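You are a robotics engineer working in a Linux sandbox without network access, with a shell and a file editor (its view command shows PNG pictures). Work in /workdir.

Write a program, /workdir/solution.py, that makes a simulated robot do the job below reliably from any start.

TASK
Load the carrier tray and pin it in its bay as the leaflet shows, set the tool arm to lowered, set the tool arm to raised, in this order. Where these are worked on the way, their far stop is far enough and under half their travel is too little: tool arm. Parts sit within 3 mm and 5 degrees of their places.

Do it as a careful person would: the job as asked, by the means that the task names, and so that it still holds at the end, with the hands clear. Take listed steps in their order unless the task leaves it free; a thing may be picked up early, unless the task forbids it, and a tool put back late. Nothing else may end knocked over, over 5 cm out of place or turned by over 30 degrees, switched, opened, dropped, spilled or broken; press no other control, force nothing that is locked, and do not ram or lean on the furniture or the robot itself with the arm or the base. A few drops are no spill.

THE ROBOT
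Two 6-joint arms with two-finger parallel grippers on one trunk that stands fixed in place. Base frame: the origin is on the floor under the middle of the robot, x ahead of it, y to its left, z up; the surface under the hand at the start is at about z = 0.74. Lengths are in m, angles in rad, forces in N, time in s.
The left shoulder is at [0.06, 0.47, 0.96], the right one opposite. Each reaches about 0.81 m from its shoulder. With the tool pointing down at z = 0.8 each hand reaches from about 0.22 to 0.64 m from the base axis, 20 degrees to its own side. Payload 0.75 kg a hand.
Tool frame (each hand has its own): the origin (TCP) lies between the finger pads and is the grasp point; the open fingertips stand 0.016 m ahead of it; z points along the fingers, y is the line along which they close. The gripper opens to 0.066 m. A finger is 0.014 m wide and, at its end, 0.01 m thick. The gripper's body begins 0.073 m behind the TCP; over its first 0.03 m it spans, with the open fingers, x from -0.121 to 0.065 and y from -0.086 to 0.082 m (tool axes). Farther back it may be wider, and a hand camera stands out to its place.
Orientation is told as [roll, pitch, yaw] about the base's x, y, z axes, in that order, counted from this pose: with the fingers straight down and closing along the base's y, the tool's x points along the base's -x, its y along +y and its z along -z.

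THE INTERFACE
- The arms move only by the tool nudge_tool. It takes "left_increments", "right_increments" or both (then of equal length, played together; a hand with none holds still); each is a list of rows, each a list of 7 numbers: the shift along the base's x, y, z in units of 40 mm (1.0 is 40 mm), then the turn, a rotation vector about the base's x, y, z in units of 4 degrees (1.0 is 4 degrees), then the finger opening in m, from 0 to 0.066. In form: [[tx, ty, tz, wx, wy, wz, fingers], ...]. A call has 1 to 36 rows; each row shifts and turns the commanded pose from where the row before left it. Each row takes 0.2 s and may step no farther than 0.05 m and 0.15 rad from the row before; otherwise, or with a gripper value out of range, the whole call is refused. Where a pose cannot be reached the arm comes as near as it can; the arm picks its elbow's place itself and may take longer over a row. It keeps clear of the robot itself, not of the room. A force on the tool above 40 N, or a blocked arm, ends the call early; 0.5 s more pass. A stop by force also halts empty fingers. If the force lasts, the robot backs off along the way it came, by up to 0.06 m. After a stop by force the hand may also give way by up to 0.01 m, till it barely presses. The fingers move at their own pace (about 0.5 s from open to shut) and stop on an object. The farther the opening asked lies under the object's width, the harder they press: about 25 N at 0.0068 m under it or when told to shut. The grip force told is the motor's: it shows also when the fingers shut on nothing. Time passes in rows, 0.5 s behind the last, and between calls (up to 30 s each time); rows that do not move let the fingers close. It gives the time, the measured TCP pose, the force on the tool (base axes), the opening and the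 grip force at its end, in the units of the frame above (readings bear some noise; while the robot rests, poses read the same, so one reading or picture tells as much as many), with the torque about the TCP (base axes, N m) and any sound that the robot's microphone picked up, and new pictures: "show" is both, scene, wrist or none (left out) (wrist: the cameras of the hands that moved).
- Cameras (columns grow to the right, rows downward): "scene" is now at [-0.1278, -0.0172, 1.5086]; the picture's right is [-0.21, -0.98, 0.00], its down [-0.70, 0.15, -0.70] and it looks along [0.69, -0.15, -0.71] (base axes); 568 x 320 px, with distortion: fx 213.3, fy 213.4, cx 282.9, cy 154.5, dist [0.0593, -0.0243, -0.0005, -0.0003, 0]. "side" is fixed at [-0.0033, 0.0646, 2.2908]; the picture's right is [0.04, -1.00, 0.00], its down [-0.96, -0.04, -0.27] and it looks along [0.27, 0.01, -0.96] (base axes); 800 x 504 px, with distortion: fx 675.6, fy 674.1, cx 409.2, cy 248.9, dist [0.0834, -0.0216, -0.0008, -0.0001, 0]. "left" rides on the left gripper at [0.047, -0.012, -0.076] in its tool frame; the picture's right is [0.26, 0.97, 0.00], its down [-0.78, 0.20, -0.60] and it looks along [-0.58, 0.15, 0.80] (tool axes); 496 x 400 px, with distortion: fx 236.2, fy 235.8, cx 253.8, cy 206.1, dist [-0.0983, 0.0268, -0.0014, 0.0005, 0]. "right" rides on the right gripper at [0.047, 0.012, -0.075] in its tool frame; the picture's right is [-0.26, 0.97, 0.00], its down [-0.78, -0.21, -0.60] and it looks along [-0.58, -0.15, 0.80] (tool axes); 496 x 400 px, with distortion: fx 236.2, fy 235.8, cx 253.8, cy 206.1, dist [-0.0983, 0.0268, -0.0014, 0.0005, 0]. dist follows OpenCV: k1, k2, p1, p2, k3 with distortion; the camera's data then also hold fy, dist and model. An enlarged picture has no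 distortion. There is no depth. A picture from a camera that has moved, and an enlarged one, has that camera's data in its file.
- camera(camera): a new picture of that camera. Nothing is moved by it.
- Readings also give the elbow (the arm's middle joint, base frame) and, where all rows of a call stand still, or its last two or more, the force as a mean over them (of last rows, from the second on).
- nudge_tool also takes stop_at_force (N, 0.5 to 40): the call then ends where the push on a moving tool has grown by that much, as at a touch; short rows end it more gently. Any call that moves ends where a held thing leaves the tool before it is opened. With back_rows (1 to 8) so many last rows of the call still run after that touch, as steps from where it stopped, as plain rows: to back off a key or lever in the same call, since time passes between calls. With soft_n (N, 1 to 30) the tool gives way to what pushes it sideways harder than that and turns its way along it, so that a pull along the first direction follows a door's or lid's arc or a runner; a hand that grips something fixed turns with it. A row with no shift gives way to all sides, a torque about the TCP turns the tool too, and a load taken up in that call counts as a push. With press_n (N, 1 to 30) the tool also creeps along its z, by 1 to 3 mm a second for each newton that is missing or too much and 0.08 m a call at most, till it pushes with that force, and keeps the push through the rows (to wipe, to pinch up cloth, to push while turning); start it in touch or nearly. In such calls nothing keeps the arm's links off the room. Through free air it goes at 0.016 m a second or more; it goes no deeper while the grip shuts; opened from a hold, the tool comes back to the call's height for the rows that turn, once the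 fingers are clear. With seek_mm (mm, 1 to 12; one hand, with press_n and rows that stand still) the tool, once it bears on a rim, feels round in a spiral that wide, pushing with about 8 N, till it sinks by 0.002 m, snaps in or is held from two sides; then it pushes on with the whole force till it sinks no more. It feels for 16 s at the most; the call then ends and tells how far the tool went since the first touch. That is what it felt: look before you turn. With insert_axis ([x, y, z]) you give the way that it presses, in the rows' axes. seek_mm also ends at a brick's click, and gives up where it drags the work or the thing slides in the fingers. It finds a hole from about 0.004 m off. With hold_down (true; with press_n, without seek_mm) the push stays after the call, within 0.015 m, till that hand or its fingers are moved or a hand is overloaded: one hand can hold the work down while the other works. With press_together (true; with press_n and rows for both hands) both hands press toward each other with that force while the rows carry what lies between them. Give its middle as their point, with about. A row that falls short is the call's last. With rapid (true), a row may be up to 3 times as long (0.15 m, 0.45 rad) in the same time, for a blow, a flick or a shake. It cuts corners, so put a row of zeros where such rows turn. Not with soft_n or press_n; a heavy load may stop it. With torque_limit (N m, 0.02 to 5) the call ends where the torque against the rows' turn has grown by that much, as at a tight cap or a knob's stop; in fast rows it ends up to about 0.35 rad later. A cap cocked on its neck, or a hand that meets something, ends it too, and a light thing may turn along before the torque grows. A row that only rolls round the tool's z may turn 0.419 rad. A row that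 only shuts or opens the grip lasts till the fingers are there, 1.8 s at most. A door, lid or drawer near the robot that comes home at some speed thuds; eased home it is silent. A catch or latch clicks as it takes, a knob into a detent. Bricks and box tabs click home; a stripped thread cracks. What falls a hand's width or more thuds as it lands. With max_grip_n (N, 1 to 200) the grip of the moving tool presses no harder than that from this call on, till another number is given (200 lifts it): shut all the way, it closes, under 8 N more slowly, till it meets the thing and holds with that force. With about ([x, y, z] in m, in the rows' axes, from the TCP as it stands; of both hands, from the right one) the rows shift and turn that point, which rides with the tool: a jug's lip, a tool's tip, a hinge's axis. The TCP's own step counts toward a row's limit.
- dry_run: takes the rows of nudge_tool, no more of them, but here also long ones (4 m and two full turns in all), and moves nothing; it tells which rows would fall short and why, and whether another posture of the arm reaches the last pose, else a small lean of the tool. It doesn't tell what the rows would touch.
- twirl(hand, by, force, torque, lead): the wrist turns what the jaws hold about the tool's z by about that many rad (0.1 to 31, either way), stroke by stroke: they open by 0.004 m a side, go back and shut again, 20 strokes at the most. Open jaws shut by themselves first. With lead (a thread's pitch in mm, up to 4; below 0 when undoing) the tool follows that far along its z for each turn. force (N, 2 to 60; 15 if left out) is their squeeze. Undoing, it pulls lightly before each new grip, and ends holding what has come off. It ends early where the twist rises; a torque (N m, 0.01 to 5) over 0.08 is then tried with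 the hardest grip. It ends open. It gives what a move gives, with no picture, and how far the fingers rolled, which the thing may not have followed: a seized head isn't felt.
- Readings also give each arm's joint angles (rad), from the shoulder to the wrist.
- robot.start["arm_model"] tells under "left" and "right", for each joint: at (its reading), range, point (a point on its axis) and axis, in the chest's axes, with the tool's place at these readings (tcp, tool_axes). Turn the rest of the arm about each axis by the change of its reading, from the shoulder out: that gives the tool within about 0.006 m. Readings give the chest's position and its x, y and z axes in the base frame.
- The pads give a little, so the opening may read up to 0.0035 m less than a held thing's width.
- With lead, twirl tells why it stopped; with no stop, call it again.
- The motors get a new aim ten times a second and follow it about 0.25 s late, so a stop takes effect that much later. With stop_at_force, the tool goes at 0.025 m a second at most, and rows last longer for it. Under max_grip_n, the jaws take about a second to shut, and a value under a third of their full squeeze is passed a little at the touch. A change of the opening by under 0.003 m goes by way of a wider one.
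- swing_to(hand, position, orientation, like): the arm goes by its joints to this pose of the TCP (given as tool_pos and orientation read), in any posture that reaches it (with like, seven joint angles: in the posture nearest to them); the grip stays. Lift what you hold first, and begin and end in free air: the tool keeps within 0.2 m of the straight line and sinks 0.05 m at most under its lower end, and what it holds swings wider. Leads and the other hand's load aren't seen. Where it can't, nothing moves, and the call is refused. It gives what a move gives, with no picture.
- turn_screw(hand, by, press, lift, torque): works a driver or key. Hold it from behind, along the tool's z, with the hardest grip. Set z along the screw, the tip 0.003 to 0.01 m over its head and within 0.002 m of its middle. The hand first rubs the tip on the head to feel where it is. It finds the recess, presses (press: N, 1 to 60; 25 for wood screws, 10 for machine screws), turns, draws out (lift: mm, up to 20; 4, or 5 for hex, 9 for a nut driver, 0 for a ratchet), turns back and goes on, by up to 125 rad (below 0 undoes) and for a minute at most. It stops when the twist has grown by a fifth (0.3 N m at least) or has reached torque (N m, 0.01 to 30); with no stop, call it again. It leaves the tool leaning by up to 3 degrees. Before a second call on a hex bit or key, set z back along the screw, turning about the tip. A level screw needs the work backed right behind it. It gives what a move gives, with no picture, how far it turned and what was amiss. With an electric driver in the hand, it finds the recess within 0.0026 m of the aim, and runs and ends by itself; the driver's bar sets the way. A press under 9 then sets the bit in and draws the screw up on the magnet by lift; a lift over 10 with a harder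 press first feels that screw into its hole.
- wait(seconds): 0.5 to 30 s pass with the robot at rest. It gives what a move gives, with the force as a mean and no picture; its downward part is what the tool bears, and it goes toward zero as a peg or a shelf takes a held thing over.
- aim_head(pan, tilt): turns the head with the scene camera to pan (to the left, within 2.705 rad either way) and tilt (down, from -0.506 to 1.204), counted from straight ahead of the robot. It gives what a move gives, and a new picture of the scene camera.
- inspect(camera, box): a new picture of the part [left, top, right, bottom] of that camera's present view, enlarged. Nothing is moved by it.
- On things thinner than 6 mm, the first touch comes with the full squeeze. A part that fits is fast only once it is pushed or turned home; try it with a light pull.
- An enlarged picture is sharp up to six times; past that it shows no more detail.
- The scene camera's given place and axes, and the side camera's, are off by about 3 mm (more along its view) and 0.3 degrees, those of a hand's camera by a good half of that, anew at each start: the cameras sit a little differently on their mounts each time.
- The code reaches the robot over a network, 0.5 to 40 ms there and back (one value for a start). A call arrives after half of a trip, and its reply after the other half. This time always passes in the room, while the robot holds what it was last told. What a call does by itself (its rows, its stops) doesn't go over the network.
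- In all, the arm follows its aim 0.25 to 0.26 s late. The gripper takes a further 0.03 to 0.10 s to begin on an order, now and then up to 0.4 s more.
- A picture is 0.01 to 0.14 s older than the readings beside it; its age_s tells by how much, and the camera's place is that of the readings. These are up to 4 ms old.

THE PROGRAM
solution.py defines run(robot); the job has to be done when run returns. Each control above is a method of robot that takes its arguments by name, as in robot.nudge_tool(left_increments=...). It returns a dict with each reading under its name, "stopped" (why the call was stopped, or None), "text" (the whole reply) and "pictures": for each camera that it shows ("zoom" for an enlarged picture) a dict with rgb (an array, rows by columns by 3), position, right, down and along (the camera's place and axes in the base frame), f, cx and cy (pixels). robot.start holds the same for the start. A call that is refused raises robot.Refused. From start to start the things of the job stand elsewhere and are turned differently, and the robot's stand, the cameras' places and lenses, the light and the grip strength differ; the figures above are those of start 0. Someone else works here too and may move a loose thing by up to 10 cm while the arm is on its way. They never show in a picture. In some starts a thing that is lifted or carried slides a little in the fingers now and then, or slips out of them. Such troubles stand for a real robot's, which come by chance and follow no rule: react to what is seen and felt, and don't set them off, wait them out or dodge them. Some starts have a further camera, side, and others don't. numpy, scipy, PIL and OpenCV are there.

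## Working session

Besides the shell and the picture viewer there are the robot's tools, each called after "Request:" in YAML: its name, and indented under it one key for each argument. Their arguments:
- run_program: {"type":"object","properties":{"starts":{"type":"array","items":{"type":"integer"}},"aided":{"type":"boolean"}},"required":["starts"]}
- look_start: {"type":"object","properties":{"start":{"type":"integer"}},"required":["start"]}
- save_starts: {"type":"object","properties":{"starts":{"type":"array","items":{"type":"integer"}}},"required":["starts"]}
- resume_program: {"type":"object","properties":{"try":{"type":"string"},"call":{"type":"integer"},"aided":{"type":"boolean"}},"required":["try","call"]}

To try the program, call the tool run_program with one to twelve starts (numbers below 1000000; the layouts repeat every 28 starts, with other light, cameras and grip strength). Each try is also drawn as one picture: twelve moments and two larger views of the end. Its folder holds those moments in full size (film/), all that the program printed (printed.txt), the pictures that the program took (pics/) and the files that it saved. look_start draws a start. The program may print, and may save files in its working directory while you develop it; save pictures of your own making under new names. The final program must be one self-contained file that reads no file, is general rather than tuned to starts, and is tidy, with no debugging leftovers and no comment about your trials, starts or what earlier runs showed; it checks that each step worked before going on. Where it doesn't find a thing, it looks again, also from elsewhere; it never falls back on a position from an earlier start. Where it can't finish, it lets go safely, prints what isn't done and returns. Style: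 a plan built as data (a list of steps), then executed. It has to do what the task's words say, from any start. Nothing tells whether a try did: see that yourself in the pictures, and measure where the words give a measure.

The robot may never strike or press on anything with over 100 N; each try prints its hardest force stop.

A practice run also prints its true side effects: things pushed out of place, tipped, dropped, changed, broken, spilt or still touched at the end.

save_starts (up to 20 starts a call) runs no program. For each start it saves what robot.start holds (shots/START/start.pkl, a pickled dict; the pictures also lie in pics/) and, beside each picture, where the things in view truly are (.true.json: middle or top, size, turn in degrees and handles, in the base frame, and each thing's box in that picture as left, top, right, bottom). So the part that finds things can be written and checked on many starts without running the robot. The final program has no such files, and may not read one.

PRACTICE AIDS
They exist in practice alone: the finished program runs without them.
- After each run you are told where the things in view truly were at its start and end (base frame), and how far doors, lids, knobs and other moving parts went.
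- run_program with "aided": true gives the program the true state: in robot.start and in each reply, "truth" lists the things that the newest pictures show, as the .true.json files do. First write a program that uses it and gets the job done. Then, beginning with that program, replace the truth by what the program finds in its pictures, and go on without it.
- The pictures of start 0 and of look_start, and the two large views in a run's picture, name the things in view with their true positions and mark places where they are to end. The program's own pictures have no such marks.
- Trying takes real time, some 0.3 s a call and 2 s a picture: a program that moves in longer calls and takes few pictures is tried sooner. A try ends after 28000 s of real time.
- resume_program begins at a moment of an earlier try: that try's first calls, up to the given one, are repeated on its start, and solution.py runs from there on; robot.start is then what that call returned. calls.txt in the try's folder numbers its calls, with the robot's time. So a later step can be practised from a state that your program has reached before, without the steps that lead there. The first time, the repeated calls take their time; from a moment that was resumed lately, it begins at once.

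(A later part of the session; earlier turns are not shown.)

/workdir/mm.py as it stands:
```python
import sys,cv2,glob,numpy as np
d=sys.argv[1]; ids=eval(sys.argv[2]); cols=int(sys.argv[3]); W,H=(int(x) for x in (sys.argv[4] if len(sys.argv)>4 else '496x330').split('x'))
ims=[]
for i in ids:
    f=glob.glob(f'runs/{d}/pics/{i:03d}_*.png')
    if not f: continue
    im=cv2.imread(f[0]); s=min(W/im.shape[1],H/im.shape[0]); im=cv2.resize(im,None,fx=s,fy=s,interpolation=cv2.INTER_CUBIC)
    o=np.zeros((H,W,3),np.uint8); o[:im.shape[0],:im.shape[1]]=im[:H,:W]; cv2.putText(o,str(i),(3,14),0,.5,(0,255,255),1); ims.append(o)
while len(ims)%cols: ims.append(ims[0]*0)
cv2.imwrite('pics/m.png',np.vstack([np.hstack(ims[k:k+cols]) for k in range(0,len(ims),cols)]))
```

View /workdir/pics/mf2.png

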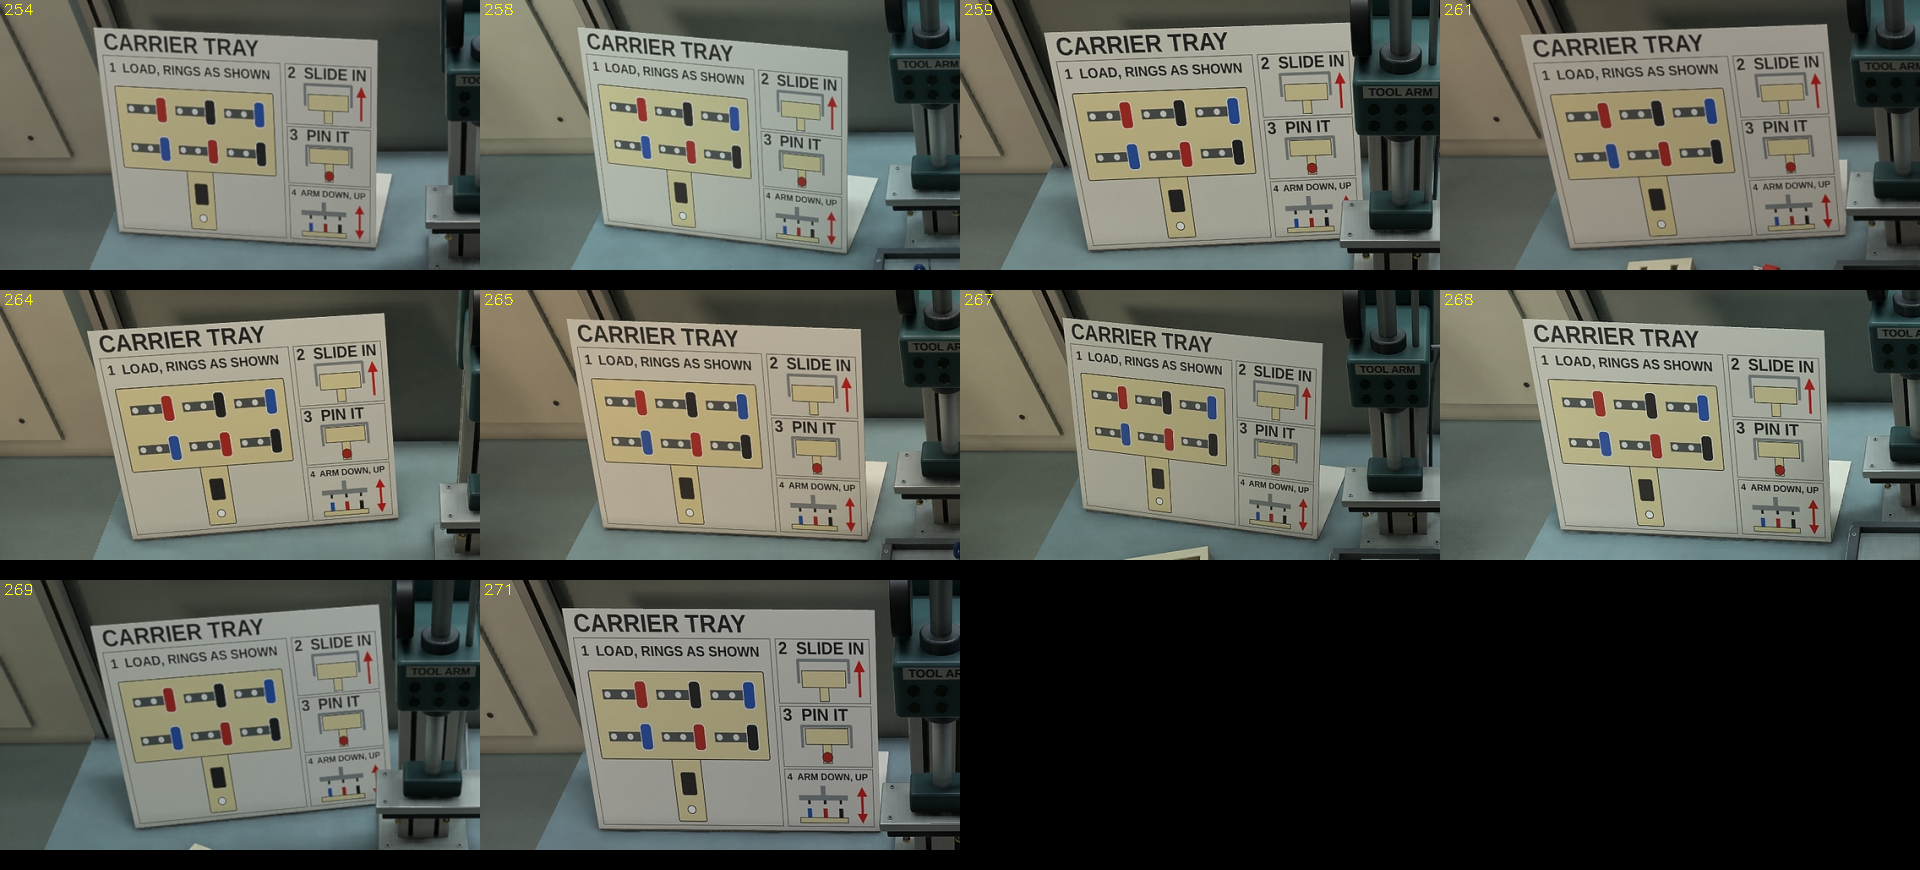

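```bash
cd /workdir; grep -n "doesn't go in\|isn't where it was" solution.py; grep -n "def load_coil" -A95 solution.py | head -170
```

```text
1739:            raise Trouble(f"the {thing.kind.name} isn't where it was")
1760:            raise Trouble("the tray isn't where it was")
1812:                raise Trouble(f"the {hop.thing.kind.name} isn't where it was")
1906:            raise Trouble(f"the {part.kind.name} doesn't go in")
1954:    def load_coil(self):
1955-        room, errands, posts = self.room, [], [(x, 0, 0.022) for x in (-0.02, 0, 0.02)]
1956-        for coil in room.loose():
1957-            others = [box for part in room.parts if part is not coil for box in part.boxes]
1958-            goals = [room.tray.frame @ local for kind, local in room.order if kind is coil.kind]
1959-            goals = [goal for goal in goals if clearance(others, carry(goal, posts), 0) > 0.008]
1960-            if goals:
1961-                errands.append((coil, goals))
1962-        if not errands:
1963-            raise Trouble("no coil is left for the empty pockets")
1964-        self.move(self.choose(errands), TRAY_TOP)
1965-
1966-    @staticmethod
1967-    def pin_goals(tray_frame):
1968-        return list(tray_frame @ PINNED @ spin(EZ, np.arange(0, 360, 15) * DEG))
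1969-
1970-    def clear_corridor(self):
1971-        """Moves a part from before the bay, if it can be done to the side from which the tray doesn't come."""
1972-        bay, part = self.room.bay.frame, self.in_the_way()[0]
1973-        avoid = placed(bay, blocks((-170, 170, -400, 100, 0, 60), (-600, 0, -400, 100, 0, 60)))
1974-        for count in (2, 1):
1975-            hop = self.open_hop(self.relay_hops(part, self.pin_goals(bay @ HOME), avoid[:count]))
1976-            if hop:
1977-                return self.move(hop)
1978-        self.room.disbelieve(part)
1979-        raise Trouble(f"there is no way to get the {part.kind.name} out of the tray's way")
1980-
1981-    def bring_tray(self):
1982-        self.move(self.choose([(self.room.tray, [self.room.bay.frame @ ENTRY])]))
1983-
1984-    def slide_tray(self):
1985-        room, tray, home = self.room, self.room.tray, self.room.bay.frame @ HOME
1986-        grasps = list(sliding_grasps())
1987-        costs = efforts(self.arms, [tray.frame, home], grasps, 0.0, room.obstacles(tray)).sum(1, keepdims=True)
1988-        hop = min(self.hops(costs, tray, grasps, [home], True), key=lambda hop: hop.cost, default=None)
1989-        if not hop:
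1990-            raise Trouble("neither hand can slide the tray")
1991-        if not self.take(hop):
1992-            return
1993-        arm, height = hop.arm, hop.arm.tool[2, 3]
1994-        for depth in (max(self.tray_in_bay()[1, 3], -0.135), -0.07, -0.012, 0.006):
1995-            view = arm.look()
1996-            self.measure_hold(view, arm)
1997-            room.move_tray(arm.tool @ arm.hold)
1998-            match = view.among(room.screens(room.bay)).fit(BAY.shape, room.bay.frame, (0.001,) * 3 + (0.005,) * 3, BROAD[2:])
1999-            goal = (match.frame if match.score > 0.5 else room.bay.frame) @ HOME @ shift(y=depth) @ inverse(arm.hold)
2000-            if depth > self.tray_in_bay()[1, 3] - 0.002:
2001-                arm.go(pose((*goal[:2, 3], height), goal[:3, :3]), pace=0.005, learn=False)
2002-        self.let_go(arm)
2003-        self.achieved -= {"survey", "lowered", "raised", "finish"}
2004-
2005-    def pin_tray(self):
2006-        pin = next(part for part in self.room.parts if part.kind is PIN)
2007-        self.move(self.choose([(pin, self.pin_goals(self.room.tray.frame))]), TONGUE)
2008-
2009-    def tool_arm_depth(self):
2010-        """How far the tool arm is down, by the scene camera."""
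2011-        room, tool_arm = self.room, self.room.tool_arm
2012-        raised, lowered = room.bay.frame, room.bay.frame @ shift(z=-STROKE)
2013-        view = room.head.look(np.vstack([Thing(HEAD, frame).corners for frame in (raised, lowered)]))
2014-        view = view.among(room.screens(tool_arm))
2015-        matches = [view.fit(HEAD.shape, between(raised, lowered, share), ON_RAIL, BROAD[1:]) for share in np.linspace(0, 1, 9)]
2016-        match = max(matches, key=lambda match: match.score)
2017-        if match.score < 0.45:
2018-            raise Trouble("the tool arm isn't in sight")
2019-        depth = raised[2, 3] - match.frame[2, 3]
2020-        tool_arm.frame = raised @ shift(z=-depth * (depth > DEPTH_DOUBT))
2021-        return depth
2022-
2023-    def take_handle(self):
2024-        room, tool_arm = self.room, self.room.tool_arm
2025-        self.tool_arm_depth()
2026-        stations = [room.bay.frame @ shift(z=z) for z in (0.008, -STROKE / 2, -STROKE - 0.008)]
2027-        costs = efforts(self.arms, stations, HEAD.grasps, 0.0, room.boxes(tool_arm)).sum(1, keepdims=True)
2028-        for hop in sorted(self.hops(costs, tool_arm, HEAD.grasps, [tool_arm.frame], True), key=lambda hop: hop.cost):
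2029-            arm, grasp = hop.arm, hop.grasp
2030-            if clearance(tool_arm.boxes[1:], *arm.balls(arm.solve(tool_arm.frame @ grasp.frame), grasp.opening)) > 0.005:
2031-                break
2032-        else:
2033-            raise Trouble("neither hand can work the tool arm")
2034-        self.blame[arm, grasp] += 2
2035-        self.travel(arm, arm.solve(tool_arm.frame @ grasp.back()), grasp.opening)
2036-        match = arm.look().among(room.screens(tool_arm)).fit(HEAD.shape, tool_arm.frame, (0.004,) * 3 + (0.01,) * 3, BROAD)
2037-        frame = match.frame if match.score > 0.5 else tool_arm.frame
2038-        tool_arm.frame = levelled(room.bay.frame, (carry(frame, HEAD.shape.middle) - HEAD.shape.middle)[2])
2039-        self.close_in(arm, frame @ grasp.back(), frame @ grasp.frame)
2040-        self.clasp(arm, grasp, tool_arm)
2041-        return arm
2042-
2043-    def set_tool_arm(self, name, depth):
2044-        room = self.room
2045-        arm = next((arm for arm in self.arms if arm.load is room.tool_arm), None) or self.take_handle()
2046-        sense = 1 if depth else -1
2047-
2048-        def push(beyond, pace):
2049-            before = arm.tool[2, 3]
```

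```bash
cd /workdir; for s in 258 271; do echo == $s; ls runs/036_start$s/pics | grep png | sed 's/.png//' | tr '\n' ' '; echo; done
```

```text
== 258
000_left 000_right 000_scene 000_side 004_scene 005_zoom 006_zoom 007_scene 008_zoom 009_scene 010_zoom 013_left 016_left 020_left 025_left 028_left 033_left 037_left 040_scene 041_zoom 044_right 047_right 050_right 054_right 058_right 063_right 067_right 070_scene 071_zoom 072_zoom 073_zoom 074_zoom 075_zoom 077_zoom 078_zoom 079_zoom 081_zoom 082_zoom 085_left 087_zoom 092_left 095_left 097_zoom 101_zoom 111_zoom 114_left 116_zoom 120_left 124_left 126_zoom 129_zoom 136_zoom 139_left 142_left 144_zoom 149_left 153_left 155_zoom 157_zoom 163_zoom 167_right 169_zoom 173_right 177_right 187_left 189_zoom 193_left 195_left 197_zoom 200_zoom 207_zoom 210_right 213_zoom 219_right 222_right 235_left 237_zoom 242_left 245_left 247_zoom 249_zoom 255_zoom 258_left 260_zoom 264_left 266_left 275_left 277_zoom 282_left 284_left 286_zoom 291_zoom 298_zoom 302_zoom 309_zoom 314_zoom 321_scene 322_zoom 323_zoom 324_zoom 325_zoom 326_zoom 329_left 337_left 339_zoom 343_left 346_left 348_zoom 350_zoom 356_zoom 358_left 360_left 364_left 370_left 380_scene 381_zoom 382_zoom 383_zoom 384_zoom 386_left 388_left 393_left 395_left 397_left 399_left 406_scene 407_zoom 408_zoom 409_zoom 410_zoom 411_zoom 413_left 415_zoom 419_left 422_left 424_zoom 428_zoom 434_zoom 435_zoom 441_right 448_zoom 453_zoom 460_scene 461_zoom 462_zoom 463_zoom 464_zoom 465_zoom 466_zoom 
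== 271
000_left 000_right 000_scene 000_side 004_scene 005_zoom 006_zoom 007_scene 008_zoom 009_scene 010_zoom 013_left 017_left 020_left 025_left 029_left 032_left 036_left 040_scene 041_zoom 044_right 048_right 051_right 055_right 059_right 063_right 067_right 071_scene 072_zoom 073_zoom 074_zoom 075_zoom 076_zoom 078_zoom 079_zoom 080_zoom 082_zoom 083_zoom 087_zoom 093_left 095_zoom 100_left 103_left 106_zoom 110_zoom 118_zoom 120_left 122_zoom 128_left 131_left 133_zoom 138_zoom 146_zoom 150_right 152_zoom 156_right 159_right 170_left 172_zoom 179_left 183_left 185_zoom 187_zoom 196_zoom 200_right 202_scene 203_zoom 204_zoom 205_zoom 206_zoom 207_zoom 208_zoom 209_zoom 210_zoom 211_zoom 213_zoom 217_left 219_zoom 223_left 225_left 234_left 236_zoom 240_left 242_left 244_zoom 247_zoom 253_zoom 257_right 259_zoom 263_right 266_right 277_left 279_zoom 283_left 287_left 289_zoom 293_zoom 300_zoom 305_right 307_zoom 311_right 313_right 323_left 325_zoom 331_left 334_left 336_zoom 339_zoom 345_zoom 348_left 350_left 354_left 358_left 367_scene 368_zoom 369_zoom 370_zoom 371_zoom 374_left 376_left 379_left 381_left 383_left 385_left 392_scene 393_zoom 394_zoom 395_zoom 396_zoom 397_zoom 400_left 402_zoom 407_left 410_left 412_zoom 416_zoom 425_zoom 426_zoom 430_right 438_zoom 442_zoom 448_scene 449_zoom 450_zoom 451_zoom 452_zoom 453_zoom 454_zoom 
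```

```bash
cd /workdir; rm -f pics/m.png pics/m258.png pics/m271.png; python3 mm.py 036_start258 "[282,284,286,291,298,302,309,314,322,329,337,339,343,346,348,350]" 4 480x290 && mv pics/m.png pics/m258.png; python3 mm.py 036_start271 "[71,187,196,200,202,203,204,205,206,207,208,209]" 4 480x290 && mv pics/m.png pics/m271.png; sed -n 1795,1815p solution.py; sed -n 1868,1925p solution.py
```

```text
        if not arm.gripping:
            self.let_go(arm)
            raise Trouble(f"the fingers didn't close on the {thing.kind.name}")
        arm.load, arm.hold = thing, inverse(arm.tool) @ thing.frame

    def take(self, hop):
        """Grips a thing after two looks at it. Gives False if it was found so far off that a new plan is needed."""
        room, arm, grasp, thing = self.room, hop.arm, hop.grasp, hop.thing
        self.travel(arm, arm.solve(thing.frame @ grasp.back()), grasp.opening)
        view, expected = arm.look(), thing.frame
        if thing is room.tray:
            self.measure_tray(view, arm)
        else:
            room.revise(view, thing.mark, 0.03, thing)
            thing = room.sighted(thing)
            if not thing:
                room.disbelieve(hop.thing)
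                raise Trouble(f"the {hop.thing.kind.name} isn't where it was")
        if thing.kind is PIN:       # it looks the same from all sides, so its heading is kept
            thing.frame = thing.frame @ spin(EZ, heading(inverse(thing.frame) @ expected))
        if thing.off(expected) > 0.02 or np.isinf(efforts([arm], [thing.frame], [grasp], 0.0, room.obstacles(thing))).any():
        self.close_in(arm, *(shift(z=height) @ goal @ inverse(arm.hold) for height in (0.013, 0.006)))
        arm.go(shift(z=goal[2, 3] - 0.001 - (arm.tool @ arm.hold)[2, 3]) @ arm.tool, pace=0.002, learn=False)
        self.let_go(arm, pose((*(arm.tool @ arm.hold)[:2, 3], goal[2, 3]), goal[:3, :3]))

    def insert(self, arm, local, rim):
        """Fits the load into the tray at this pose in the tray's frame; rim is the opening's height in that frame."""
        def tool_for(height):
            return tray.frame @ shift(z=height - local[2, 3]) @ local @ inverse(arm.hold)

        def look(points=None):
            view = arm.look(points)
            if not self.measure_hold(view, arm):
                raise Trouble(f"the {part.kind.name} can't be made out in the fingers")
            self.measure_tray(view, arm)
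            self.need_room(arm, tray.frame @ local)

        def height():
            return (inverse(tray.frame) @ arm.tool @ arm.hold)[2, 3]

        def lower(goal):
            arm.go(shift(z=goal - height()) @ arm.tool, pace=0.002, learn=False)

        room, part, tray = self.room, arm.load, self.room.tray
        surroundings = carry(local, corners((-0.04, -0.025, 0.01), (0.04, 0.025, 0.065)))
        self.travel(arm, arm.solve(tool_for(local[2, 3] + HOVER)))
        look()
        for _ in range(3):
            arm.go(tool_for(rim + 0.013), tool_for(rim + 0.008), pace=0.006)
            for gap in (0.005, 0.0045):
                look(carry(tray.frame, surroundings))
                arm.approach(tool_for(rim + gap), -0.005 * EZ, carry(arm.hold, part.kind.marks[1:]), 0.0009)
            lower(rim - 0.006)
            if height() > rim - 0.003 and arm.force[2] < 8:     # held up by nothing but the joints' friction
                lower(rim - 0.011)
            if height() < rim - 0.003:
                break
            lower(rim + 0.01)
        else:
            raise Trouble(f"the {part.kind.name} doesn't go in")
        entered, rest = arm.tool, shift(z=local[2, 3] - 0.001 - height())
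        for aside in ((0, 0), *circle(0.002, count=4), *circle(0.0035, count=6 * (part.kind is PIN))):
            arm.go(shift(*aside) @ entered, shift(*aside) @ rest @ entered, pace=0.002, learn=False)
            if height() < local[2, 3] + 0.004:
                break
        self.let_go(arm, tray.frame @ local)
        view = arm.look(carry(tray.frame, surroundings))
        self.measure_tray(view, arm)
        part.frame = self.measure(view, arm, part, SOCKETED)
        if not room.snap(part, local).snug:
            part.score = 0.0        # it is left to the next survey to tell where it is
            raise Trouble(f"the {part.kind.name} doesn't sit right")

    def carry_tray(self, arm, goal):
        arm.go(levelled(arm.load.frame, BENCH + TRAY_HEIGHTS[0]) @ inverse(arm.hold), pace=0.004, learn=False)
        self.measure_hold(arm.look(), arm)
        router = self.router(arm, arm.gap, arm.load, arm.hold)
        path = self.tray_way(router, arm.tool @ arm.hold, goal, arm.hold)
        if path is None:
```

View /workdir/pics/m258.png

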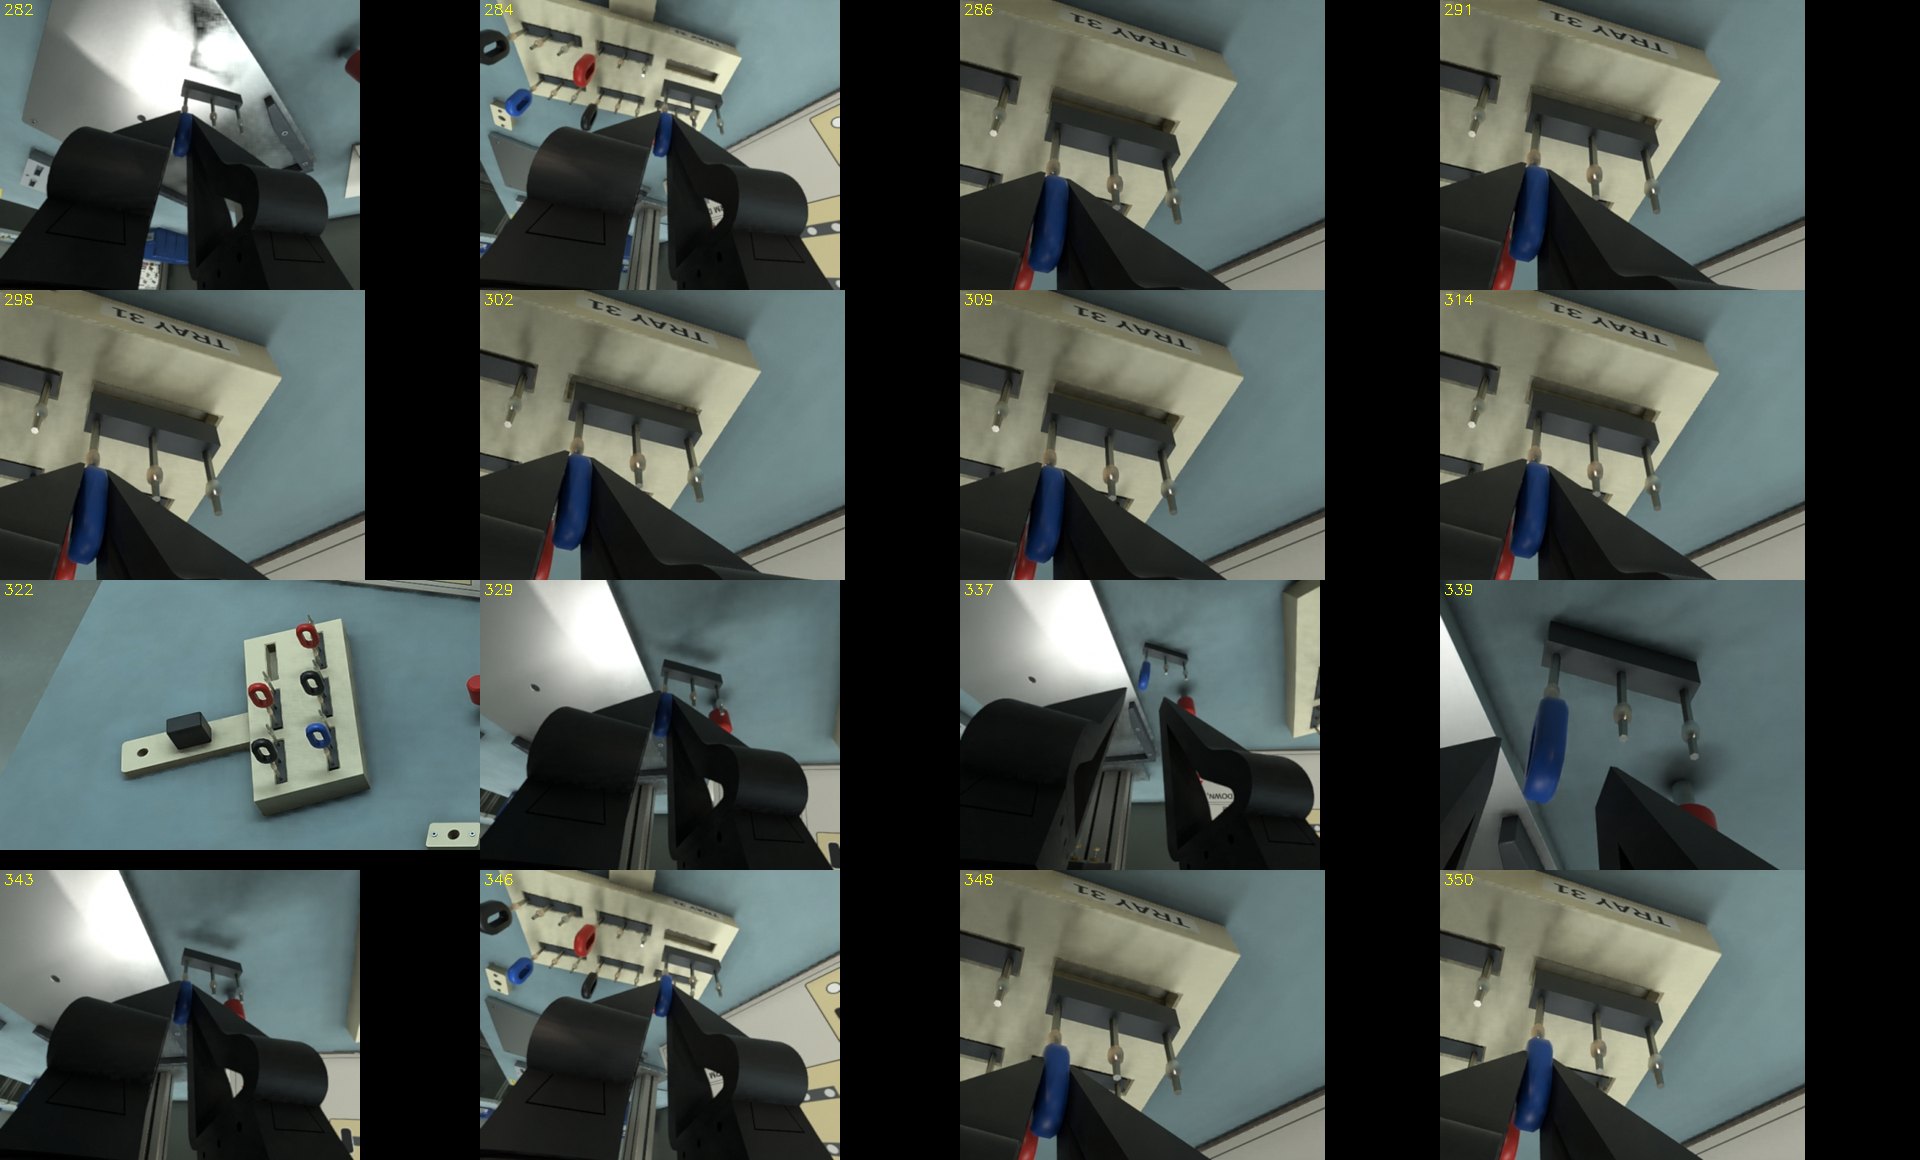

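View /workdir/pics/m271.png

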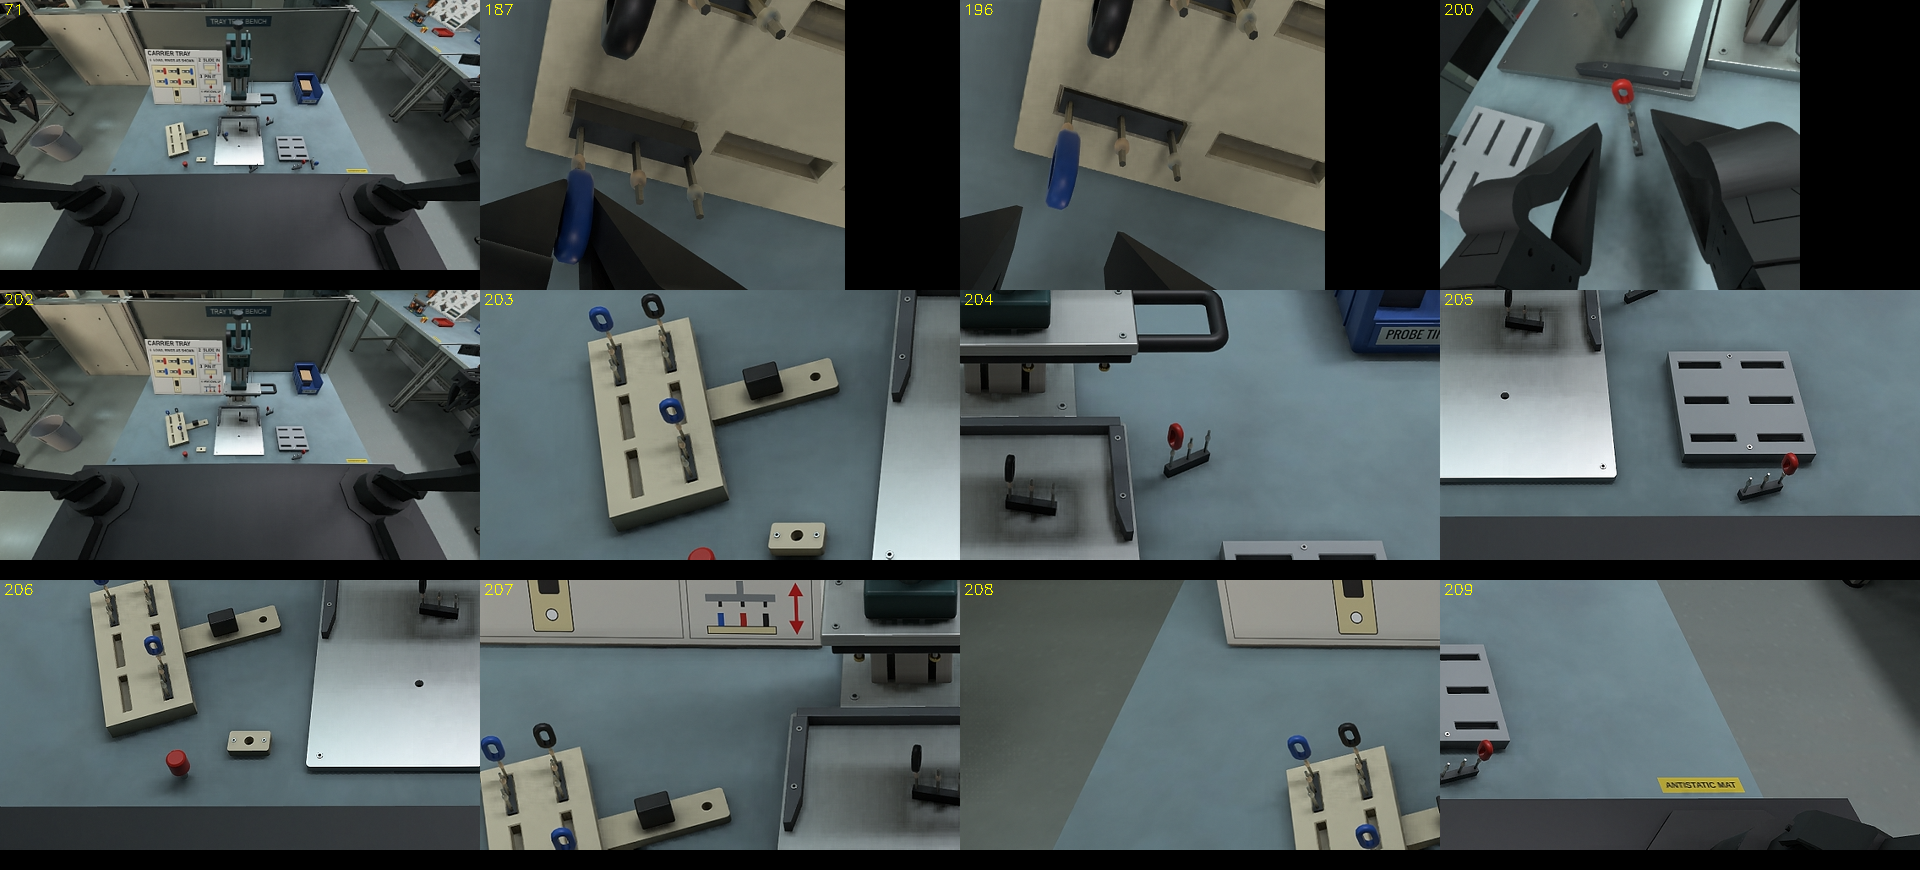

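```bash
cd /workdir; cmp solution.py runs/036_start271/solution.py && echo same_as_tested; python3 -m py_compile solution.py && echo compiles; grep -n "^import\|^from" solution.py; grep -nE "open\(|imread|imwrite|np\.load|np\.save|pickle|truth|aided|TODO|debug" solution.py; grep -n "print(" solution.py; wc -l solution.py
```

```text
same_as_tested
compiles
2:import copy
3:import itertools
4:from collections import Counter
5:from dataclasses import dataclass, replace
6:from functools import cache, partial
7:from typing import Callable
9:import cv2
10:import numpy as np
11:from scipy.optimize import least_squares
12:from scipy.spatial import ConvexHull
13:from scipy.spatial.transform import Rotation
2154:            print(f"{name}: {trouble}")
2170:    print("Not done:", ", ".join(later.name for later in steps[steps.index(step):]))
2170 solution.py
```

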